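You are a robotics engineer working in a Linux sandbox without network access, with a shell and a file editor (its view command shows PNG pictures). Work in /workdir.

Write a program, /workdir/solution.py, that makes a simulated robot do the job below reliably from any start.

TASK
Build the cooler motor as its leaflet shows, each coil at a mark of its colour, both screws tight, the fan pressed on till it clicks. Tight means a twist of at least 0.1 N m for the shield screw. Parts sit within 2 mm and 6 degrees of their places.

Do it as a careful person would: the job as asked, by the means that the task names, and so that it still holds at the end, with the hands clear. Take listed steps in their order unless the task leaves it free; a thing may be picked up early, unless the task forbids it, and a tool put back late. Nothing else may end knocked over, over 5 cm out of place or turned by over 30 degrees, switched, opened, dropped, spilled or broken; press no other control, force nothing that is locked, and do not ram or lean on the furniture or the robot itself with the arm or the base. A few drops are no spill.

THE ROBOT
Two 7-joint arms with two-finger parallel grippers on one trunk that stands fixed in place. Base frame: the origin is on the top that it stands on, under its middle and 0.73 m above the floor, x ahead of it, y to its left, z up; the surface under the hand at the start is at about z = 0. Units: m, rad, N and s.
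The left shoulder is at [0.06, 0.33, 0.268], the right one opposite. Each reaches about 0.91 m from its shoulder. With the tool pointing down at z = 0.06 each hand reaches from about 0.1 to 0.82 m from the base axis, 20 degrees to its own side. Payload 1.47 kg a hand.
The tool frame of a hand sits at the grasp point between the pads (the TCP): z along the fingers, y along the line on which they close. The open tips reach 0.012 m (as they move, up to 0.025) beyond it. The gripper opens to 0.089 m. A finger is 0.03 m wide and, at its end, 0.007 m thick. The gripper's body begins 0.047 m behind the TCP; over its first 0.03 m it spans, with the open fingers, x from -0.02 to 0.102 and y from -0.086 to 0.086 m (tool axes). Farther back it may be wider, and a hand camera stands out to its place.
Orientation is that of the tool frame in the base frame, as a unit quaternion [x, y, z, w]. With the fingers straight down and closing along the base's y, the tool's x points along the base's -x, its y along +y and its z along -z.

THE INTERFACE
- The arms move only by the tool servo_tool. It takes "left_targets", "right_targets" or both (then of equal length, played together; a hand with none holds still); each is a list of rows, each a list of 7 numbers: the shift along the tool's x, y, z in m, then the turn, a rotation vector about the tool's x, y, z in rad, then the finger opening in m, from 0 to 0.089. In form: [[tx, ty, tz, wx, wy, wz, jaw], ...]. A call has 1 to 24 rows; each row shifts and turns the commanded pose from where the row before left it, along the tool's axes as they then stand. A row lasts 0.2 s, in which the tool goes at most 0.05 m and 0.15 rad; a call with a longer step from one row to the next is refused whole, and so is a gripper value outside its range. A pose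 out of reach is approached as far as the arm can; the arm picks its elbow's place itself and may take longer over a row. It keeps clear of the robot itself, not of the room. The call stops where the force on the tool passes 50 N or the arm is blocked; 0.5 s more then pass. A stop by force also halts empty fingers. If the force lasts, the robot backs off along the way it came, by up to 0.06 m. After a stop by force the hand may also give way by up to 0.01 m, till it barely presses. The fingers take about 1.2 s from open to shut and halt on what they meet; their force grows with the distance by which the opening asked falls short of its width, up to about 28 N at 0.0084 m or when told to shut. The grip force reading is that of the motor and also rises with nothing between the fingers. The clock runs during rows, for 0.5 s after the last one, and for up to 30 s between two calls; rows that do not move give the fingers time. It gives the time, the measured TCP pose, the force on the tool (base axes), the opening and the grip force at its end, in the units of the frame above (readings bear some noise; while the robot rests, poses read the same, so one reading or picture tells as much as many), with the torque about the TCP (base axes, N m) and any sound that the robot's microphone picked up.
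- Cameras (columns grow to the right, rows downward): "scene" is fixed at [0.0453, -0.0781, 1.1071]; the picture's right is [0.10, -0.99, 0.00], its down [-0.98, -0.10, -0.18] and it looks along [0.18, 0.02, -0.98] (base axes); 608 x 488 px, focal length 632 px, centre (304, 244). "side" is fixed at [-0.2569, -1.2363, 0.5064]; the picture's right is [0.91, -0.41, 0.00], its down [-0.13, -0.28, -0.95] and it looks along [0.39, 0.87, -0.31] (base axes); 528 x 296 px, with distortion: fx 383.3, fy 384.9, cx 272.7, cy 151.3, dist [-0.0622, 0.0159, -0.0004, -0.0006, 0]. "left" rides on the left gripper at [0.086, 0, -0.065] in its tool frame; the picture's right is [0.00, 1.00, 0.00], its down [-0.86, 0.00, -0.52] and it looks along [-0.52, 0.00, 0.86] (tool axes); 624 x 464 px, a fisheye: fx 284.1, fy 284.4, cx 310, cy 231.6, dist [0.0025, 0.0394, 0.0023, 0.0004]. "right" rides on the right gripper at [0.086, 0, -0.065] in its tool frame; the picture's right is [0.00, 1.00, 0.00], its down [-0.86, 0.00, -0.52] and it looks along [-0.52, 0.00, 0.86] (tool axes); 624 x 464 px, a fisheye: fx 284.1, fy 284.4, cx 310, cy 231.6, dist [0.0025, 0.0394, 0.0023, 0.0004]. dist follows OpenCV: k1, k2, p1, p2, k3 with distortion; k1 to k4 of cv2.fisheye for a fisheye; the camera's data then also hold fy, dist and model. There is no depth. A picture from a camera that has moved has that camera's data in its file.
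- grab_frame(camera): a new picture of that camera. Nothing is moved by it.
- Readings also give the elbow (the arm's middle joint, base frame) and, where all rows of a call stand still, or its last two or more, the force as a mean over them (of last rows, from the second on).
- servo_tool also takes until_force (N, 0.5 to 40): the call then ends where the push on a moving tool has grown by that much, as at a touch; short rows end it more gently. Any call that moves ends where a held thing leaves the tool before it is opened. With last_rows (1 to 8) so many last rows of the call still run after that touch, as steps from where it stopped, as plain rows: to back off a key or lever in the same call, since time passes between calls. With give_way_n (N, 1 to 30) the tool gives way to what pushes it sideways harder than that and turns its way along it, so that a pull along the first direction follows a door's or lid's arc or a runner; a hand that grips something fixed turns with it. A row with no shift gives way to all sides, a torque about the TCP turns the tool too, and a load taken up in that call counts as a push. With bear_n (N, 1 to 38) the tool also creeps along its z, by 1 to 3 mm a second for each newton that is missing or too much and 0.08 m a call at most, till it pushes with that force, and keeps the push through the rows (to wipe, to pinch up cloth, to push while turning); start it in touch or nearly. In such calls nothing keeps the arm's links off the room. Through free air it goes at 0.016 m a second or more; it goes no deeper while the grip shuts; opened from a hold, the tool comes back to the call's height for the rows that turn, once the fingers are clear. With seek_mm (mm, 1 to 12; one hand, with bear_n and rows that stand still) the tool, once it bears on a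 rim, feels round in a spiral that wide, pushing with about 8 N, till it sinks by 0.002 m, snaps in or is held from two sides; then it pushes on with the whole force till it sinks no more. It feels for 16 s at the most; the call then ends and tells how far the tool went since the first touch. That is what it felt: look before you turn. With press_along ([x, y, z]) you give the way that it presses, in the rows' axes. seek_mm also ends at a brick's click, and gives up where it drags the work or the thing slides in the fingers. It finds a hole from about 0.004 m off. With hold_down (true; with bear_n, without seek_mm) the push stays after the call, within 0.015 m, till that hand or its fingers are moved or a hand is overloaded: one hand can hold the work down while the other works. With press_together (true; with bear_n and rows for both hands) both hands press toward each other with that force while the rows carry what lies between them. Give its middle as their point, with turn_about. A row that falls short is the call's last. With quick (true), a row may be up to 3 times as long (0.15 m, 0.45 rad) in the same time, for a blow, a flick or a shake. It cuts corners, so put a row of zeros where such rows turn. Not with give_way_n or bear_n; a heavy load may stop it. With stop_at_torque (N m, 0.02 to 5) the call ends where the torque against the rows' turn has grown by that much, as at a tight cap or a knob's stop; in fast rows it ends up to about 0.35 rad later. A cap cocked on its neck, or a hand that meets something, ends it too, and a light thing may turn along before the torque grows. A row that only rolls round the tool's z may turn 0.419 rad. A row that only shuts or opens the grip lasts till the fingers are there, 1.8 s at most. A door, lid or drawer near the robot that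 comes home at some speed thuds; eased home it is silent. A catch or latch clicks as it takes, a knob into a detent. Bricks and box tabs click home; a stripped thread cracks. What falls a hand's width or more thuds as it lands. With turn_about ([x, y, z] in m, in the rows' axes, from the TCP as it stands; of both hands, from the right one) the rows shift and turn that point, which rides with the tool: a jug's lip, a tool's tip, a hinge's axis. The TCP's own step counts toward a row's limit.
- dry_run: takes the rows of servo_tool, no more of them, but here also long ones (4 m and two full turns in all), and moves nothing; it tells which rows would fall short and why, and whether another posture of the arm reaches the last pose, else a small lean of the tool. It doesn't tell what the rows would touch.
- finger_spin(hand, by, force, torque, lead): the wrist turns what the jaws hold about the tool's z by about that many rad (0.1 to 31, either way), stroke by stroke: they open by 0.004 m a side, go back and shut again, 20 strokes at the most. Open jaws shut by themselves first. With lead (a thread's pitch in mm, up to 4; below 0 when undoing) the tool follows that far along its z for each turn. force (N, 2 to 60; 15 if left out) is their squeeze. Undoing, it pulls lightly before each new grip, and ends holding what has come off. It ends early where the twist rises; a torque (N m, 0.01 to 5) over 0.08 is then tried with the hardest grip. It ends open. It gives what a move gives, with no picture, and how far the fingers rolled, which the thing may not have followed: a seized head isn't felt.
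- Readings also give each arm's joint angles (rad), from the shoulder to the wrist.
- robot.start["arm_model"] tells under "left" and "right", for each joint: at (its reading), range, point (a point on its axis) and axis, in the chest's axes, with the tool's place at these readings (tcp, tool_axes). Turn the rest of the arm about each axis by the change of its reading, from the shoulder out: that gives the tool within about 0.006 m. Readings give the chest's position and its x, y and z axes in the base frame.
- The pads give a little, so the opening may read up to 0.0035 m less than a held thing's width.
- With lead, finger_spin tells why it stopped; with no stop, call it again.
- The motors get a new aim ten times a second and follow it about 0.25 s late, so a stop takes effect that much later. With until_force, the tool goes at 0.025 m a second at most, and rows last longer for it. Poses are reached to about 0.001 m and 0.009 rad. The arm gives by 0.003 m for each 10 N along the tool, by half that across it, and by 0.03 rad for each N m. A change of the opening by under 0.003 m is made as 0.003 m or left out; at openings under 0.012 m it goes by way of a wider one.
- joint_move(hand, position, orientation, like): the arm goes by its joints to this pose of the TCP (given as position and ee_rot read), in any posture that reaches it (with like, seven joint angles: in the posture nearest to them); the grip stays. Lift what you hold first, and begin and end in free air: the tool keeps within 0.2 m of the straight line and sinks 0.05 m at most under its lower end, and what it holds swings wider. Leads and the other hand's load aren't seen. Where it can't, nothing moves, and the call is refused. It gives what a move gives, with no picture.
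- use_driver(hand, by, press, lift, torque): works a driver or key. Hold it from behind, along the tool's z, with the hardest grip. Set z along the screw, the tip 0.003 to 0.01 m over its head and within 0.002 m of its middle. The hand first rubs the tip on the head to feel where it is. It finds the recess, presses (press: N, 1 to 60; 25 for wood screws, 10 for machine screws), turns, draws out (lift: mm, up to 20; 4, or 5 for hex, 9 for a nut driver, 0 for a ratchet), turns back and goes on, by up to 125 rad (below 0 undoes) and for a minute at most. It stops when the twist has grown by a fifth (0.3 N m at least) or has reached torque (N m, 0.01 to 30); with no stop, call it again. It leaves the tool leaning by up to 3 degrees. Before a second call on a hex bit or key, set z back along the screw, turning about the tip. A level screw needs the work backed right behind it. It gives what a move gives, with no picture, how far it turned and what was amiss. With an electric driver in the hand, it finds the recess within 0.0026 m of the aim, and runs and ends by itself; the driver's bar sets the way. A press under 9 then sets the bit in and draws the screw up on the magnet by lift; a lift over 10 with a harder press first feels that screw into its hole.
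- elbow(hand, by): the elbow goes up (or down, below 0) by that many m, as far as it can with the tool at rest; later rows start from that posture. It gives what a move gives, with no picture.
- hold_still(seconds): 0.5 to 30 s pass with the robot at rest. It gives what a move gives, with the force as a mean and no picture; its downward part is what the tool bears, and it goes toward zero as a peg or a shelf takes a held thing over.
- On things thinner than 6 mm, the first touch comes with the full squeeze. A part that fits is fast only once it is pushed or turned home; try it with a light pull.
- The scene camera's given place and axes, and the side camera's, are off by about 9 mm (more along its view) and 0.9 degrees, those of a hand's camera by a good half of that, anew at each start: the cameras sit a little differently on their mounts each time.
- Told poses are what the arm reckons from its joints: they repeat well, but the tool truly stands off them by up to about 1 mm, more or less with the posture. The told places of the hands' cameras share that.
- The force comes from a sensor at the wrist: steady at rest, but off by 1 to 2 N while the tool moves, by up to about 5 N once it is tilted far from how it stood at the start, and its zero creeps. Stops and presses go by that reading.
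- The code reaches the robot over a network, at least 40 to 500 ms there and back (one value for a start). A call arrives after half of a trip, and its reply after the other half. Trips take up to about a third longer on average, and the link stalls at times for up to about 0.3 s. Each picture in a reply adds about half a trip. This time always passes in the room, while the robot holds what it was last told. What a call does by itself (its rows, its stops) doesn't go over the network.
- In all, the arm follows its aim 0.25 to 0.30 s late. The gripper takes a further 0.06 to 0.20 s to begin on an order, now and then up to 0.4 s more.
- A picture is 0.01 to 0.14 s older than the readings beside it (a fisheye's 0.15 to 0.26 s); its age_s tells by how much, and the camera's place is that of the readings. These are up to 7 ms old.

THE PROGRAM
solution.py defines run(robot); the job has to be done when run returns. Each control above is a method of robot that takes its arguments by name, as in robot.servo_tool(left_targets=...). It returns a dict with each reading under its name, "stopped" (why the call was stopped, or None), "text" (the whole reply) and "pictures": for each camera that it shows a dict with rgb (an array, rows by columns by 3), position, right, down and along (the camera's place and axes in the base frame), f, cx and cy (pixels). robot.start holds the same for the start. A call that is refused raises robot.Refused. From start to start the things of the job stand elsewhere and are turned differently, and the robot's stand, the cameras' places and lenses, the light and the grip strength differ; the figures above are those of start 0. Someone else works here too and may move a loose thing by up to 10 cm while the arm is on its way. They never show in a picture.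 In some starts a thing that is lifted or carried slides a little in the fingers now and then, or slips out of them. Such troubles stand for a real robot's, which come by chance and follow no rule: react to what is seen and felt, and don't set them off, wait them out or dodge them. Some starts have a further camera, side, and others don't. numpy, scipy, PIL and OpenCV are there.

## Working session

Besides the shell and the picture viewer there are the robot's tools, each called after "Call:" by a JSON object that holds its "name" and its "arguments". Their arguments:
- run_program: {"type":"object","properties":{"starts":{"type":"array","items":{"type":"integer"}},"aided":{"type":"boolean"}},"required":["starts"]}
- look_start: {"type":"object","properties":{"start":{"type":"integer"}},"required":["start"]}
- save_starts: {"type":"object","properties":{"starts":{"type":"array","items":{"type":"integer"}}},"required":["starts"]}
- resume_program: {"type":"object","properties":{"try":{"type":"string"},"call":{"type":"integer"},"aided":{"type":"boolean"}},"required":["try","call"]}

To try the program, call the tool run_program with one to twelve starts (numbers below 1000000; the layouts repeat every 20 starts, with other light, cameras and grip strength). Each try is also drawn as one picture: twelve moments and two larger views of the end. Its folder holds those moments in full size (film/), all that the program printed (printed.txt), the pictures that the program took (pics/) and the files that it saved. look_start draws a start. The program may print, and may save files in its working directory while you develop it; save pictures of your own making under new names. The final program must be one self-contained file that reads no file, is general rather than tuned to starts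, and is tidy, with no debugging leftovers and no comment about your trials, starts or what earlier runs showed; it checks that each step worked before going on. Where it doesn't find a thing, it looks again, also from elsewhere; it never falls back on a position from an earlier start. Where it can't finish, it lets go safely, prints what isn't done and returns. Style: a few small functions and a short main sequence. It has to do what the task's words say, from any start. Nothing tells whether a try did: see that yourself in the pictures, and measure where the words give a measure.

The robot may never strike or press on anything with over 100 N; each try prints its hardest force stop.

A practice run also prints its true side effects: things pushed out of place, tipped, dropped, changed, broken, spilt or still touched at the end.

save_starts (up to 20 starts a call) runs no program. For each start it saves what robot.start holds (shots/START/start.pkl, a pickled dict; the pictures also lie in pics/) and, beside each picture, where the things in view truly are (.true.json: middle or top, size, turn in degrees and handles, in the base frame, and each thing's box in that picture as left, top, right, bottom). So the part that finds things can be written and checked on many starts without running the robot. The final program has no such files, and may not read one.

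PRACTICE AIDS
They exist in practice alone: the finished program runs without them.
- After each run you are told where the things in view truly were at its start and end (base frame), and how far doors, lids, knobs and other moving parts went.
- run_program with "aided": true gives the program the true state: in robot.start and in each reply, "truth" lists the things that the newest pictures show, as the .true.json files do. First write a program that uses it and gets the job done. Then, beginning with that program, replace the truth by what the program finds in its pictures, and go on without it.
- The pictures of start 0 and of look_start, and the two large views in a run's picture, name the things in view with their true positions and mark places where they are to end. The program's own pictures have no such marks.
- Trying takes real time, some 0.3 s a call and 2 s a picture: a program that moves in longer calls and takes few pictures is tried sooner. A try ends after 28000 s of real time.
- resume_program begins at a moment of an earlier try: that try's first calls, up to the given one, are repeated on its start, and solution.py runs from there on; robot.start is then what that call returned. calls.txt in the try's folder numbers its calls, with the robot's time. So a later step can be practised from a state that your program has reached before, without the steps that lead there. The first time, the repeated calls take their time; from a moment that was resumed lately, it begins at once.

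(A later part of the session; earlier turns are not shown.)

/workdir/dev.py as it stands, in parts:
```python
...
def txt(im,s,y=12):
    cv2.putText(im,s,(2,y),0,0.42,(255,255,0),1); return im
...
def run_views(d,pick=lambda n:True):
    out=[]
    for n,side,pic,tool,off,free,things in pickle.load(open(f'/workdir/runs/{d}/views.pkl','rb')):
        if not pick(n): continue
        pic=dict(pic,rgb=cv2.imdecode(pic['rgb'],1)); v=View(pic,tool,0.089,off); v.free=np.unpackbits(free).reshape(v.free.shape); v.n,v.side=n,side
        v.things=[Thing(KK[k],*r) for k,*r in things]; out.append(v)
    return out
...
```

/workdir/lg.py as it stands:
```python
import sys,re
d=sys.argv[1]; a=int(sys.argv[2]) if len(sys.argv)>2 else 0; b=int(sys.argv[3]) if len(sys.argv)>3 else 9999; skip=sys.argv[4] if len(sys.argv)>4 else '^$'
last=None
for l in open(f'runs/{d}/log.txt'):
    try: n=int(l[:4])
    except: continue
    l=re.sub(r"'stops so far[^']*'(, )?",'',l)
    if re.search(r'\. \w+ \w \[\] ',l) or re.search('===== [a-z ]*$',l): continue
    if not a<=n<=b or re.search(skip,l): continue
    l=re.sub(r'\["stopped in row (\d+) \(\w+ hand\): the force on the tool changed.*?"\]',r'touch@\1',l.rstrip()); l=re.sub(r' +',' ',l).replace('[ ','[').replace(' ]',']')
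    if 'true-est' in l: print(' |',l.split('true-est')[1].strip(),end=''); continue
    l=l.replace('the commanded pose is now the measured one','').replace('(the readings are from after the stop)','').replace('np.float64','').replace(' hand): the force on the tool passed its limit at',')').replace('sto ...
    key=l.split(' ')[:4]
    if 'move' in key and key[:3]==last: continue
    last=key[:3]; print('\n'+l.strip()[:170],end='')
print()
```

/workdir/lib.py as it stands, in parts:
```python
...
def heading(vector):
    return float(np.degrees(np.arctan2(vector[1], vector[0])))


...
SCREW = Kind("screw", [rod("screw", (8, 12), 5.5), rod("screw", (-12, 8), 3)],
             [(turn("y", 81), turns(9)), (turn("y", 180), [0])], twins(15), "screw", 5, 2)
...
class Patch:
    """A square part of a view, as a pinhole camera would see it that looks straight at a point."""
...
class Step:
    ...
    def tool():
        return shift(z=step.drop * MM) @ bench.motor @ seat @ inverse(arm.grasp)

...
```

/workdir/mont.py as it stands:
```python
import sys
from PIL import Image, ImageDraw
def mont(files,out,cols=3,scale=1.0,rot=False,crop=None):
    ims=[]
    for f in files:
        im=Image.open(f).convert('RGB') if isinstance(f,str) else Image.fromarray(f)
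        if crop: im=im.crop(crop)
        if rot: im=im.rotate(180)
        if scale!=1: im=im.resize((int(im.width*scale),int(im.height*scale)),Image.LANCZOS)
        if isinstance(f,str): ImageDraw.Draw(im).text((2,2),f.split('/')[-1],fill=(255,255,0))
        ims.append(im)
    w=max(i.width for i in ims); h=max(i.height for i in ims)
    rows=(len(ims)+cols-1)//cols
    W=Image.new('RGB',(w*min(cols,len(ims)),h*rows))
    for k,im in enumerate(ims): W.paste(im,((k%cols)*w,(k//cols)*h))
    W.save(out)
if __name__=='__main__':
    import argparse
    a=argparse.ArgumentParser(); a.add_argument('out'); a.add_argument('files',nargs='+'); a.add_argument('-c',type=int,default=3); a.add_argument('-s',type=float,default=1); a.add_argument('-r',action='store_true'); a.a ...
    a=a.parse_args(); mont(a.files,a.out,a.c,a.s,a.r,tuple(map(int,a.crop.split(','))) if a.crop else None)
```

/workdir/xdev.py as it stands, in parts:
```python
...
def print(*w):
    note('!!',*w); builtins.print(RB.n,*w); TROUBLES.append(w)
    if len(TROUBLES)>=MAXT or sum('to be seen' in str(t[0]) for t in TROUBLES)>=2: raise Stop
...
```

View /workdir/runs/039_start87/film.png

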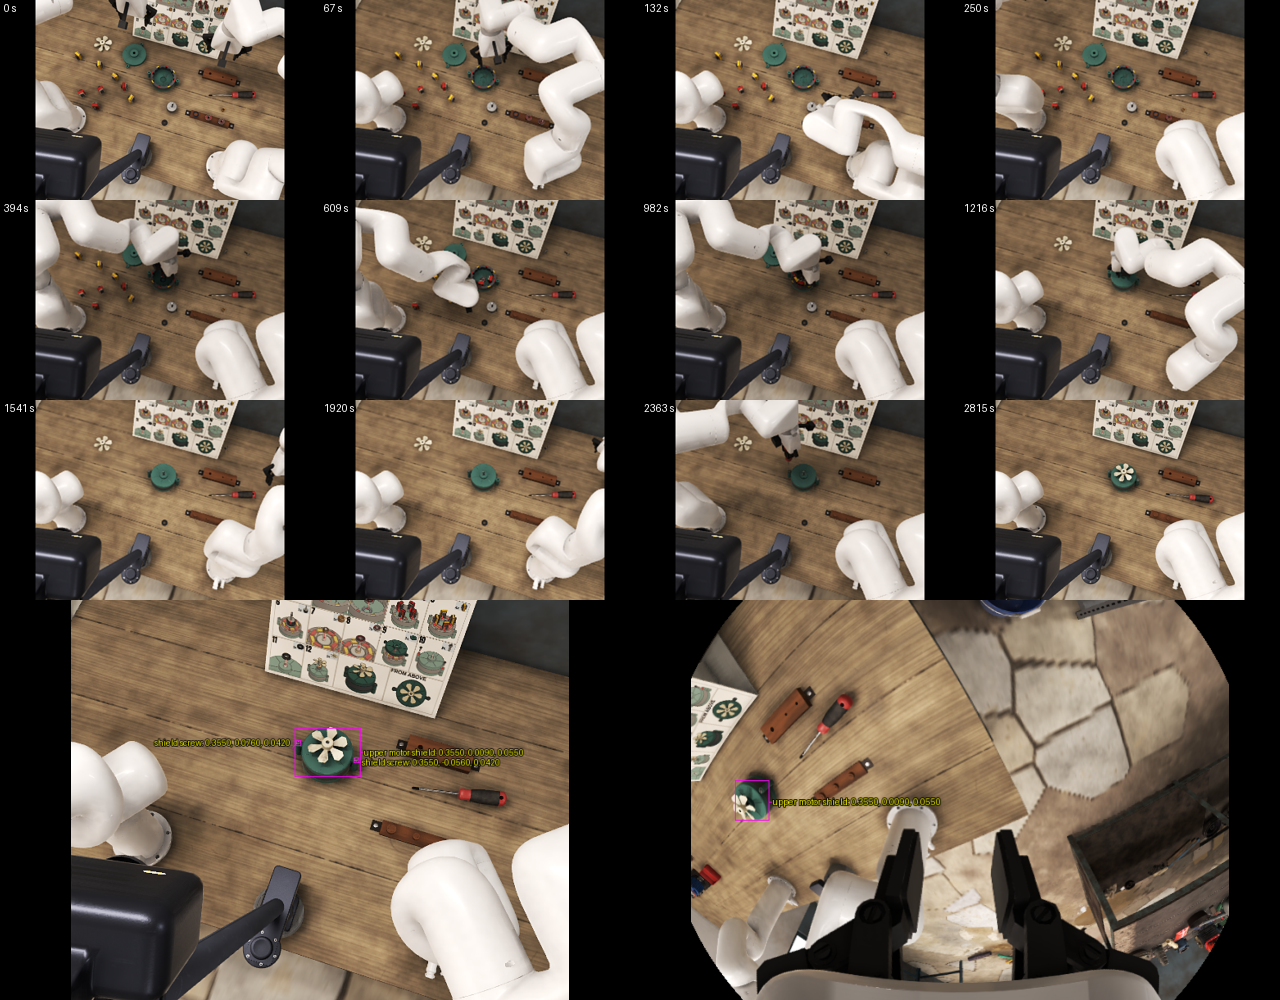

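```bash
cd /workdir && grep -h -o "heard:[^']*" runs/039_start*/log.txt | cut -c1-60 | sort | uniq -c | sort -rn | head; python lg.py 039_start87 540 760 'track|servo_tool. . touch|other |joint_move' | cut -c1-190 | head -90
```

```text
     12 heard: snap
      5 heard: thud

541 left -1.0 [-0.1 -0.4]
548 . servo_tool r touch@14 [0.7 0.7 0.9]
548 proud 0.2
553 shield off by [-0.9 -0.3 0. -0. 0. -0.2]
553 ===== job 15 t 1234.2 real 2727 cpu 267
553 move screw inf None
556 confirm screw 0.48 [1. -1. 0. 0. 0. 0.] | [-20. 97.9 -0.8] yaw -80.0 54 tilt 81
559 confirm screw 0.51 [-0.5 0.5 0. 0. 0. 0.] | [-19.5 97.4 -0.8] yaw -80.0 54 tilt 81
562 gap 10.8 11.0 | [0.8 0.7 0.] yaw -89.0 1 tilt 0
565 held screw [0. -0.7 0.6 0.2 0. -1.8] | [1. 0.2 -0.5] yaw 78.0 92 tilt 3 | [0.1 1.8 0.] yaw -89.0 0 tilt 0
568 held screw [0. 0.1 1.6 -0. 0. 0.5] | [1. 0.7 0.9] yaw 76.0 90 tilt 2
573 held screw [-0. -0.2 0.4 0. -0. 0.] | [0.7 1.8 1.] yaw 77.0 90 tilt 2
573 lug [-0.7 2.]
576 left -1.6 [-0.1 -0.2]
582 . servo_tool r touch@13 [0.9 0.6 1.6]
582 proud 0.2
583 ===== job 16 t 1302.1 real 2853 cpu 277
584 move screw inf None
588 confirm screw 0.53 [1. 1. 0. 0. 0. 0.] | [0. -0.1 -0.8] yaw -80.0 70 tilt 81
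591 confirm screw 0.53 [0.5 0. 0. -0. 0. -9.] | [-0.5 -0.1 -0.8] yaw -80.0 61 tilt 81
594 gap 5.0 24.0
595 !! the fingers did not close on the screw as they should; trying again
596 move screw inf None
598 confirm screw 0.5 [9.5 2.5 -0. -0. -0. -9.] | [0. 0.4 -0.8] yaw 51.0 52 tilt 82
601 confirm screw 0.55 [0. -0.5 0. 0. 0. 0.] | [0. 0.9 -0.8] yaw 51.0 52 tilt 82
601 !! there is no room for the fingers at the screw; trying again
602 move screw inf None
602 !! neither hand gets at the screw or its place; trying again
609 screw screw 10 [(0.449, -0.324, 0.09), (0.441, -0.149, -0.14), (0.471, -0.402, 0.36), (0.747, -0.328, 0.1), (0.747, -0.372, 0.05), (0.741, -0.396, -0.04), (0.787, -0.
609 move screw inf None
613 confirm screw 0.47 [0. 0.5 0. 0. 0. 0.] | [0. 1.4 -0.8] yaw 51.0 39 tilt 82
616 confirm screw 0.46 [0. 0. 0. 0. 0. 0.] | [0. 1.4 -0.8] yaw 51.0 39 tilt 82
618 . servo_tool r touch@11 [0.2 1.8 0.7]
619 gap 4.0 24.0
620 !! the fingers did not close on the screw as they should; trying again
621 move screw inf None
621 !! neither hand gets at the screw or its place; trying again
628 screw screw 9 [(0.451, -0.322, 0.07), (0.441, -0.151, -0.14), (0.47, -0.403, 0.38), (0.747, -0.378, 0.05), (0.747, -0.328, 0.11), (0.742, -0.4, -0.06), (0.783, -0.264
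628 move screw inf None
633 confirm screw 0.5 [0.5 0.5 0. 0. 0. 0.] | [-0.5 1.4 -0.8] yaw 52.0 39 tilt 82 | [-0.5 1.4 -0.8] yaw 52.0 39 tilt 82
636 !! the screw is not where it was; trying again
644 screw screw 10 [(0.451, -0.322, 0.07), (0.441, -0.151, -0.12), (0.749, -0.362, 0.14), (0.748, -0.332, 0.06), (0.476, -0.406, 0.37), (0.744, -0.4, -0.07), (0.774, -0.2
644 move screw 7.3 ('right', 2.5) | [130.5 177.4 -0.8] yaw 52.0 -27 tilt 82
648 !! the screw is not where it was; trying again
657 screw screw 13 [(0.606, -0.23, 0.33), (0.413, -0.591, 0.08), (0.493, -0.592, 0.03), (0.528, -0.591, 0.09), (0.622, -0.592, -0.09), (0.444, -0.592, 0.08), (0.665, -0.5
657 move screw inf None
661 confirm screw 0.48 [0.5 0. 0. 0. 0. 0.] | [0. 1.4 -0.8] yaw 52.0 39 tilt 82 | [0. 1.4 -0.8] yaw 52.0 39 tilt 82
664 !! the screw is not where it was; trying again
672 screw screw 10 [(0.461, -0.318, 0.0), (0.441, -0.151, -0.05), (0.476, -0.407, 0.26), (0.749, -0.364, 0.12), (0.748, -0.33, 0.07), (0.741, -0.392, -0.07), (0.746, -0.3
672 move screw 8.0 ('right', 2.5) | [131. 178.4 -0.8] yaw 52.0 -27 tilt 82
676 !! the screw is not where it was; trying again
685 screw screw 13 [(0.607, -0.231, 0.22), (0.291, -0.591, 0.0), (0.528, -0.591, 0.11), (0.321, -0.591, 0.08), (0.494, -0.593, 0.04), (0.444, -0.592, 0.08), (0.412, -0.59
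703 screw screw 81 [(0.242, -0.137, -0.1), (0.24, -0.338, -0.08), (0.749, -0.359, -0.02), (0.673, -0.717, 0.0), (0.185, -0.602, 0.07), (0.481, -0.661, -0.06), (0.437, -0.
738 screw screw 8 [(0.606, -0.23, 0.15), (0.229, -0.32, -0.05), (0.069, 0.046, 0.07), (0.069, -0.01, 0.16), (0.071, -0.004, 0.11), (0.218, -0.264, -0.1), (0.218, -0.248, 
```

```bash
cd /workdir && python lg.py 039_start84 545 625 'track|other ' | cut -c1-190 | head -50; cat t82.py | cut -c1-200
```

```text
545 ===== job 16 t 1152.1 real 2849 cpu 281
546 move screw inf None
550 confirm screw 0.51 [1. 1.5 0. 0. 0. 0.] | [-230. 196.4 43.2] yaw -109.0 -43 tilt 0
553 confirm screw 0.48 [-0.5 -0.5 0. 0. 0. 0.] | [-229.5 196.9 43.2] yaw -109.0 -43 tilt 0
555 . servo_tool r touch@11 [-0.2 0.7 -0.1]
556 gap 5.1 24.0
557 !! the fingers did not close on the screw as they should; trying again
558 move screw inf None
561 confirm screw 0.5 [-1.5 -4.5 -0. -0. -0. -9.] | [-228. 201.4 43.2] yaw -109.0 -52 tilt 0
564 confirm screw 0.56 [0. 0.5 0. 0. 0. 0.] | [-228. 200.9 43.2] yaw -109.0 -52 tilt 0
567 gap 3.8 24.0
568 !! the fingers did not close on the screw as they should; trying again
569 move screw inf None
572 confirm screw 0.5 [-8.5 -2. 0. 0. 0. 0.] | [-219.5 202.9 43.2] yaw -109.0 -52 tilt 0
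575 confirm screw 0.44 [0. 1. 0. 0. 0. 0.] | [-219.5 201.9 43.2] yaw -109.0 -52 tilt 0
578 gap 3.8 24.0
579 !! the fingers did not close on the screw as they should; trying again
580 move screw inf None
583 confirm screw 0.54 [-4.5 -5.5 0. 0. 0. 0.] | [-215. 207.4 43.2] yaw -109.0 -52 tilt 0
586 confirm screw 0.57 [0. 0.5 0. 0. 0. 0.] | [-215. 206.9 43.2] yaw -109.0 -52 tilt 0
589 gap 3.8 24.0
590 !! the fingers did not close on the screw as they should; trying again
591 move screw inf None
595 confirm screw 0.52 [-6. -3.5 0. 0. 0. 0.] | [-209. 210.4 43.2] yaw -109.0 -144 tilt 0
598 confirm screw 0.52 [0. 0.5 0. 0. 0. 0.] | [-209. 209.9 43.2] yaw -109.0 -144 tilt 0
601 gap 10.9 11.0
604 held screw [-0. -0.3 1. 0.1 0. -1.3] | [54.5 -137.3 -76.1] yaw -109.0 -107 tilt 0
607 . servo_tool r touch@15 [-0.2 0.5 -0.4]
609 move screw 5.8 ('left', 2.5)
613 confirm screw 0.48 [0.5 0. 0. 0. 0. 0.] | [54.5 -136. 43.2] yaw -109.0 -108 tilt 0
616 confirm screw 0.54 [0. -0.5 0. 0. 0. 0.] | [54.5 -135.5 43.2] yaw -109.0 -108 tilt 0
619 gap 10.2 11.0 | [-3. 0.1 0.] yaw -90.0 0 tilt 0
622 held screw [-0. -0.1 -0.3 -0. -0. 0.7] | [-3.8 -56.1 -84.5] yaw -109.0 89 tilt 0 | [-1.4 1.2 0.] yaw -90.0 0 tilt 0
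625 held screw [-0. 0. 1.3 -0.1 -0. 0.9] | [-1.5 -132. -66.5] yaw -109.0 89 tilt 0
from dev import *
import sys
d=sys.argv[1]; ns=[int(a) for a in sys.argv[2:]]
V=run_views(d,lambda n:n in ns)
ims=[txt(masked(v),f'{v.n} {v.side}') for v in V]
while len(ims)%3: ims.append(ims[0]*0)
cv2.imwrite('v/a.jpg',np.vstack([np.hstack(ims[i:i+3]) for i in range(0,len(ims),3)])[...,::-1])
for v in V: print(v.n,v.tool[:3,3],v.tool[:3,2],v.tool[:3,0])
```

```bash
cd /workdir && cat > t90.py <<'EOF'
from dev import *
import sys
rows=[]
for d,ns in (('039_start84',(550,553,561,572,583,595)),('039_start87',(588,591,598,616,633,636))):
    V=run_views(d,lambda n:n in ns); row=[]
    for v in V:
        th=[t for t in v.things if t.kind is SCREW and not t.fitted][0]
        p=Patch(v,th.place,0.06,210); im=np.ascontiguousarray(np.clip(255*(np.maximum(p.rgb,0)/255)**(1/1.4),0,255).astype(np.uint8)[::-1,::-1])
        row.append(txt(im,f'{v.n} {v.side}')); print(d,v.n,th.place,round(heading(th.at[:3,2])),v.tool[:3,3],v.tool[:3,2].round(2),v.tool[:3,1].round(2))
    while len(row)<6: row.append(row[0]*0)
    rows.append(np.hstack(row))
cv2.imwrite('v/a.jpg',np.vstack(rows)[...,::-1])
EOF
python t90.py; python lg.py 039_start87 738 790 'track|servo_tool. . touch|other |joint_move' | cut -c1-190 | head -30
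```

```text
039_start84 550 [ 0.584  -0.3039  0.0048] 45 [ 0.5571 -0.278   0.1478] [-0.19  0.18 -0.97] [-0.68 -0.74 -0.  ]
039_start84 553 [ 0.585  -0.3024  0.0048] 45 [ 0.5898 -0.3055  0.0598] [-0.19  0.18 -0.97] [-0.68 -0.74 -0.  ]
039_start84 561 [ 0.5845 -0.3029  0.0048] 45 [ 0.6221 -0.3351  0.1481] [-0.18  0.18 -0.97] [0.68 0.74 0.01]
039_start84 572 [ 0.583  -0.3069  0.0048] 36 [ 0.5607 -0.2779  0.148 ] [-0.16  0.2  -0.97] [-0.79 -0.62 -0.  ]
039_start84 583 [ 0.5745 -0.3079  0.0048] 36 [ 0.6175 -0.3596  0.1479] [-0.16  0.2  -0.97] [0.78 0.62 0.  ]
039_start84 595 [ 0.57   -0.3129  0.0048] 36 [ 0.5913 -0.2971  0.1456] [ 0.  0. -1.] [-0.59  0.81 -0.  ]
039_start87 588 [ 0.586  -0.2289  0.0048] 162 [ 0.5835 -0.2358  0.1477] [ 0.08  0.24 -0.97] [-0.94  0.35  0.01]
039_start87 591 [ 0.587  -0.2279  0.0048] 162 [ 0.5849 -0.2349  0.0603] [ 0.08  0.24 -0.97] [-0.94  0.35  0.01]
039_start87 598 [ 0.5875 -0.2279  0.0048] 153 [ 0.5838 -0.2349  0.1472] [ 0.12  0.22 -0.97] [-0.87  0.49  0.01]
039_start87 616 [ 0.597  -0.2264  0.0048] 144 [ 0.588  -0.2386  0.0596] [ 0.56  0.65 -0.51] [ 0.72 -0.69 -0.08]
039_start87 633 [ 0.607  -0.2309  0.0048] 144 [ 0.6126 -0.2567  0.146 ] [ 0.56  0.65 -0.51] [ 0.72 -0.69 -0.08]
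039_start87 636 [ 0.6075 -0.2304  0.0048] 144 [ 0.5986 -0.2421  0.0593] [ 0.56  0.65 -0.51] [ 0.72 -0.69 -0.08]

738 screw screw 8 [(0.606, -0.23, 0.15), (0.229, -0.32, -0.05), (0.069, 0.046, 0.07), (0.069, -0.01, 0.16), (0.071, -0.004, 0.11), (0.218, -0.264, -0.1), (0.218, -0.248, 
```

View /workdir/v/a.jpg

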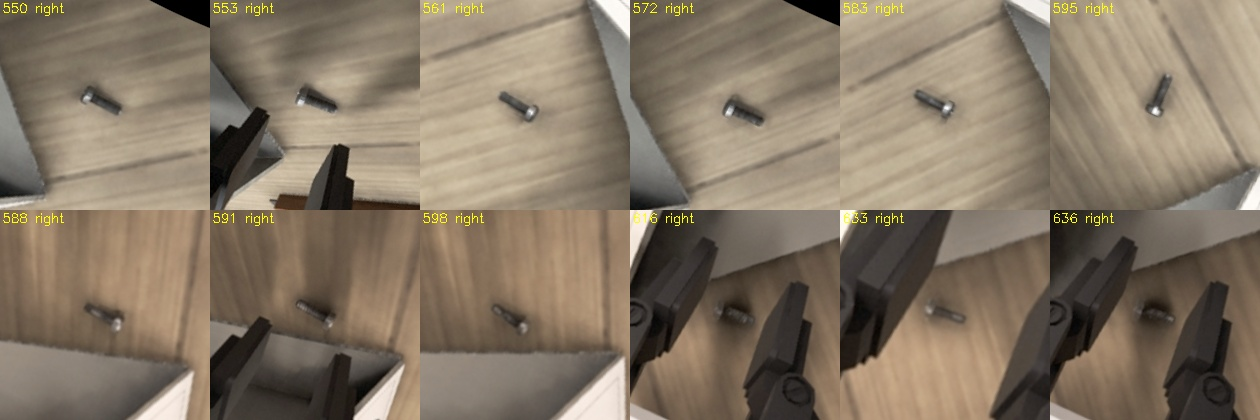

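```bash
cd /workdir && python lg.py 039_start87 739 880 'track|servo_tool. . touch|joint_move' | cut -c1-170 | head -30; for s in 98 83 84 93 82; do echo == $s; python lg.py 039_start$s 600 1150 'track|servo_tool. . touch|joint_move|confirm|held|move|gap|tip |lug|left|proud|servo_tool|other' | grep -B3 '!! the screw is not tight\|!! the driver has' | cut -c1-150; done
```

```text
792 screw screw 24 [(0.318, 0.056, -0.07), (0.437, -0.15, 0.01), (0.237, -0.336, 0.02), (0.301, -0.008, 0.04), (0.454, -0.319, -0.0), (0.382, 0.064, -0.09), (0.23, -0.144
792 move screw inf None
797 confirm screw 0.52 [1. 0. 0. 0. 0. 0.] | [-0.5 1.4 -0.8] yaw 52.0 39 tilt 82
800 confirm screw 0.5 [0. 0.5 0. 0. 0. 0.] | [-0.5 0.9 -0.8] yaw 52.0 39 tilt 82
803 gap 24.1 24.0
807 held screw [-0. 0.3 0.1 -0.1 -0. 1.] | [0. 0.7 -0.5] yaw 134.0 125 tilt 82
810 . servo_tool r touch@14 [0.5 0.4 0.4]
812 move screw 5.8 ('left', 2.5)
816 confirm screw 0.43 [-1. -0.5 0. -0. -0. 0.] | [1. 0.5 -0.8] yaw 135.0 36 tilt 82
819 confirm screw 0.52 [0. 0. 0. 0. 0. 0.] | [1. 0.5 -0.8] yaw 135.0 36 tilt 82
822 gap 10.8 11.0 | [0.8 -0.2 0.] yaw -89.0 0 tilt 0
825 held screw [-0. -0.3 -0.2 -0.1 -0. -0.2] | [-0. 2. -1.3] yaw 46.0 -89 tilt 1 | [0.1 0.3 0.] yaw -89.0 0 tilt 0
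828 held screw [0. -0.3 1.6 -0.2 0. 0.1] | [-0.2 0.4 0.7] yaw 46.0 -90 tilt 1
833 held screw [-0. -0.5 0. 0.2 -0. -1.1] | [-0.5 0.3 0.9] yaw 46.0 -89 tilt 1
833 lug [-0.3 -1.7]
836 . servo_tool l touch@6 [-0.7 -0.9 0.9]
836 left 12.2 [0.6 -0.2]
837 . servo_tool l touch@3 [-0.6 -1. 1.]
837 left 12.2 [0.1 -0.5]
839 . servo_tool l touch@6 [-0.4 -0.5 0.9]
839 hop [0. 0.] 2.3
841 . servo_tool l touch@5 [-0.4 -0.7 1.]
841 hop [1.2 0.] 2.4
843 hop [0.6 1.] -2.7
844 left -0.7 [0.8 1.7]
850 . servo_tool l touch@14 [-0.3 -0.8 0.7]
850 proud -0.2
851 ===== job 17 t 2080.1 real 4062 cpu 584
852 move driver 4.3 ('right', 2.5)
== 98
692 stroke 52.9 [-0.6 2.5 51.1] None
700 stroke 52.0 [-0.3 2.4 50.] None
708 stroke 51.8 [-0.6 3.4 49.1] None
709 !! the screw is not tight yet; trying again
--
810 stroke 53.2 [1.1 1.5 51.9] None
818 stroke 52.5 [1.8 1.2 51.1] None
826 stroke 51.0 [1.5 1.8 50.3] None
834 !! the screw is not tight yet; trying again
== 83
699 stroke 52.3 [-0.3 4. 51.5] None
707 stroke 52.8 [-0. 4.3 50.3] None
715 stroke 50.6 [-0.5 4.8 47.9] None
716 !! the screw is not tight yet; trying again
--
865 hop [-2.3 0.] 1.9
867 hop [-1.9 -1.4] 0.6
869 hop [-0.7 -2.2] -2.6
869 !! the driver has slid in the hand or off the screw; trying again
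--
947 stroke 53.1 [0.7 3.3 50.3] None
955 stroke 51.9 [0.4 3.4 49.3] None
963 stroke 49.8 [0.8 3.4 48.3] None
964 !! the screw is not tight yet; trying again
== 84
699 hop [-0.6 1.] 1.8
701 hop [-1.2 0.] 1.7
703 hop [-0.6 -1.] -3.2
703 !! the driver has slid in the hand or off the screw; trying again
--
775 hop [-0.6 1.] 1.7
777 hop [-1.2 0.] 1.7
779 hop [-0.6 -1.] -2.1
779 !! the driver has slid in the hand or off the screw; trying again
--
819 hop [-0.6 1.] 1.9
821 hop [-1.2 0.] 1.9
823 hop [-0.6 -1.] -2.4
823 !! the driver has slid in the hand or off the screw; trying again
--
847 hop [1.2 0.] -1.0
851 stroke 54.9 [-1.9 2.2 52.8] None
859 stroke 50.4 [0.9 1.4 -0.3] None
860 !! the screw is not tight yet; trying again
--
940 hop [0.6 1.] -0.3
942 stroke 53.7 [-1.8 0.9 50.8] None
950 stroke 52.2 [-1.6 1. 51.1] None
959 !! the screw is not tight yet; trying again
== 93
749 hop [-0.6 -1.] 1.8
751 hop [0.6 -1.] 1.9
753 hop [2.3 0.] -2.4
753 !! the driver has slid in the hand or off the screw; trying again
--
885 stroke 56.7 [1.4 -1.4 55.7] None
891 stroke 55.8 [1.4 -1.3 55.3] None
896 stroke 55.0 [0.7 -0.2 54.7] row 9 (right hand): the torque grew by the amount asked;
897 !! the screw is not tight yet; trying again
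--
1013 stroke 54.9 [-0.2 -0. 54.1] None
1019 stroke 54.2 [-0.6 -0.1 53.4] None
1025 stroke 53.5 [1.2 -1.8 53.] row 5 (right hand): the torque grew by the amount asked;
1026 !! the screw is not tight yet; trying again
== 82
752 stroke 53.2 [-0.3 0. 51.6] None
760 stroke 51.7 [-0.1 -0.2 50.7] None
768 stroke 51.0 [-0.4 0. 49.8] None
774 !! the screw is not tight yet; trying again
--
873 stroke 52.6 [-0.5 1.1 50.6] None
881 stroke 51.4 [-0.5 1. 49.9] None
889 stroke 47.7 [-0.5 1.9 45.2] None
890 !! the screw is not tight yet; trying again
--
947 hop [-1.9 -1.4] 1.7
949 hop [-0.7 -2.2] -0.1
953 stroke 52.6 [-2.4 -2.1 -3.6] None
954 !! the screw is not tight yet; trying again
```

```bash
cd /workdir && python lg.py 039_start84 672 862 'track|joint_move|confirm|held|move|gap|lug|left|proud|servo_tool. . touch|other' | cut -c1-150 | awk '/hop/{printf " |%s",$NF; next}{printf "\n%s",$0}'; echo; echo; python lg.py 039_start93 690 1075 'track|joint_move|confirm|held|move|gap|lug|left|proud|servo_tool|other' | cut -c1-150 | awk '/hop/{printf " |%s",$NF; next}{printf "\n%s",$0}'
```

```text
674 tip [0. 0.5 174.9] [[-0.9, -0.0], [-0.9, -0.1]] | [-3.9 -1.2 0.] yaw -90.0 0 tilt 0 | [-0.2 0.4 0.] yaw -90.0 0 tilt 0
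685 touched [353.3 -107.7 58.1] [352.6 -107.3 48.1]
687 stroke 58.1 [-1.2 1.2 56.1] None |1.9 |1.9 |1.8 |1.8 |1.7 |-3.2
703 !! the driver has slid in the hand or off the screw; trying again
708 driver longer by -0.0
712 tip [-5.5 1. 174.9] [[-6.3, 0.0], [-6.2, 0.2]] | [0.2 1.3 0.] yaw -90.0 0 tilt 0 | [-0.3 1. 0.] yaw -90.0 0 tilt 0
723 touched [353.4 -107.5 56.9] [352.9 -107.4 48.1] |0.9 |0.9 |1.1 |0.9 |2.3 |3.8 |2.5 |1.0 |0.9 |0.9 |4.0 |3.6 |3.9 |4.0 |3.8 |3.8 |3.4 |0.8
763 stroke 55.9 [-1.7 1.5 54.8] None |1.8 |2.0 |1.8 |1.7 |1.7 |-2.1
779 !! the driver has slid in the hand or off the screw; trying again
784 driver longer by -0.5
788 tip [-10.5 2. 174.4] [[-11.0, 0.7], [-11.0, 0.7]] | [0.1 1.4 0.] yaw -90.0 0 tilt 0 | [-0. 1. 0.] yaw -90.0 0 tilt 0
799 touched [351.7 -107.9 58.3] [352.5 -107.3 48.1] |1.4 |-1.1
807 stroke 55.4 [-1.1 1.5 53.9] None |1.7 |1.7 |2.0 |1.9 |1.9 |-2.4
823 !! the driver has slid in the hand or off the screw; trying again
828 driver longer by -0.8
832 tip [-15.5 2. 173.6] [[-16.4, 0.9], [-16.4, 1.0]] | [0.1 1.3 0.] yaw -90.0 0 tilt 0 | [0.7 1.1 0.] yaw -90.0 0 tilt 0
843 touched [351.9 -107.8 57.7] [352.4 -107.5 48.1] |1.7 |-1.0
851 stroke 54.9 [-1.9 2.2 52.8] None
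859 stroke 50.4 [0.9 1.4 -0.3] None
860 !! the screw is not tight yet; trying again



722 driver longer by 4.7
726 tip [2. -7. 179.] [[1.3, -6.5], [1.6, -6.3]] | [0.5 1.9 0.] yaw -97.0 174 tilt 0 | [0.5 0.9 0.] yaw -97.0 173 tilt 0
737 touched [346.6 -353.2 60.5] [344.8 -352. 48.1] |1.9 |1.8 |1.8 |1.8 |1.8 |1.8 |1.9 |-2.4
753 !! the driver has slid in the hand or off the screw; trying again
758 driver longer by 0.7
762 tip [1. -0.5 179.7] [[0.9, -1.6], [0.9, -1.5]] | [-0.5 0.5 0.] yaw -97.0 173 tilt 0 | [1. 0.5 0.] yaw -97.0 173 tilt 0
773 touched [345.8 -353.9 57.8] [344.4 -352. 48.1] |1.8 |2.3 |2.3 |3.5 |2.0 |1.9 |1.9 |3.9 |3.9 |4.0 |3.5 |3.9 |3.8 |1.8 |1.8 |2.0 |2.1 |3.0
813 stroke 59.0 [1.4 -1.7 56.4] None
819 stroke 57.3 [0.9 -1.9 55.6] None
825 stroke 55.5 [1.6 -1.4 54.7] None |2.2 |3.4 |2.4 |3.5 |1.7 |1.6 |3.6 |4.7 |4.7 |4.7 |4.7 |2.7 |2.6 |1.8 |4.5 |4.7 |4.7 |1.8
867 stroke 59.0 [1.2 -1.2 58.4] None
873 stroke 58.0 [1.4 -1.2 57.5] None
879 stroke 57.3 [1.6 -1.1 56.9] None
885 stroke 56.7 [1.4 -1.4 55.7] None
891 stroke 55.8 [1.4 -1.3 55.3] None
896 stroke 55.0 [0.7 -0.2 54.7] row 9 (right hand): the torque grew by the amount asked;
897 !! the screw is not tight yet; trying again
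902 driver longer by 4.1
906 tip [0. 0. 183.8] [[-0.3, -0.7], [-0.3, -0.5]] | [0.9 0.5 0.] yaw -97.0 173 tilt 0 | [1.4 0.1 0.] yaw -97.0 174 tilt 0
917 touched [346.6 -353.7 51.8] [345. -351.7 48.1]
918 stroke 51.8 [0.2 -1.9 50.9] row 17 (right hand): the torque grew by the amount asked;
924 driver longer by -0.2
928 tip [0. 0. 183.6] [[-0.9, 0.7], [-0.9, 0.2]] | [0.4 0.2 0.] yaw -97.0 173 tilt 0 | [1.5 0.1 0.] yaw -97.0 174 tilt 0
939 touched [361.7 -221.4 58.] [359.1 -221.1 47.9]
941 stroke 58.0 [-0.1 -0.6 56.6] None
947 stroke 58.2 [0.3 -0.5 55.5] None
953 stroke 56.7 [0.3 -1.3 55.] None
959 stroke 55.6 [0.7 -0.6 54.2] None |1.1 |3.4 |1.3 |1.0 |1.1 |2.4 |4.0 |4.0 |4.0 |4.1 |3.4 |1.1 |0.9 |2.6 |3.9 |4.1 |4.1 |1.2
1001 stroke 56.6 [-0.4 0.4 55.7] None
1007 stroke 55.7 [-0.5 0.1 54.8] None
1013 stroke 54.9 [-0.2 -0. 54.1] None
1019 stroke 54.2 [-0.6 -0.1 53.4] None
1025 stroke 53.5 [1.2 -1.8 53.] row 5 (right hand): the torque grew by the amount asked;
1026 !! the screw is not tight yet; trying again
1031 driver longer by 2.0
1035 tip [-2.5 0.5 185.6] [[-3.4, 1.2], [-3.5, 1.2]] | [1.2 0.8 0.] yaw -97.0 174 tilt 0 | [1.5 0.2 0.] yaw -97.0 174 tilt 0
1046 touched [361.8 -221.5 52.2] [359.2 -220.8 47.9]
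1048 stroke 52.2 [1.4 -2. 51.] row 5 (right hand): the torque grew by the amount asked;
```

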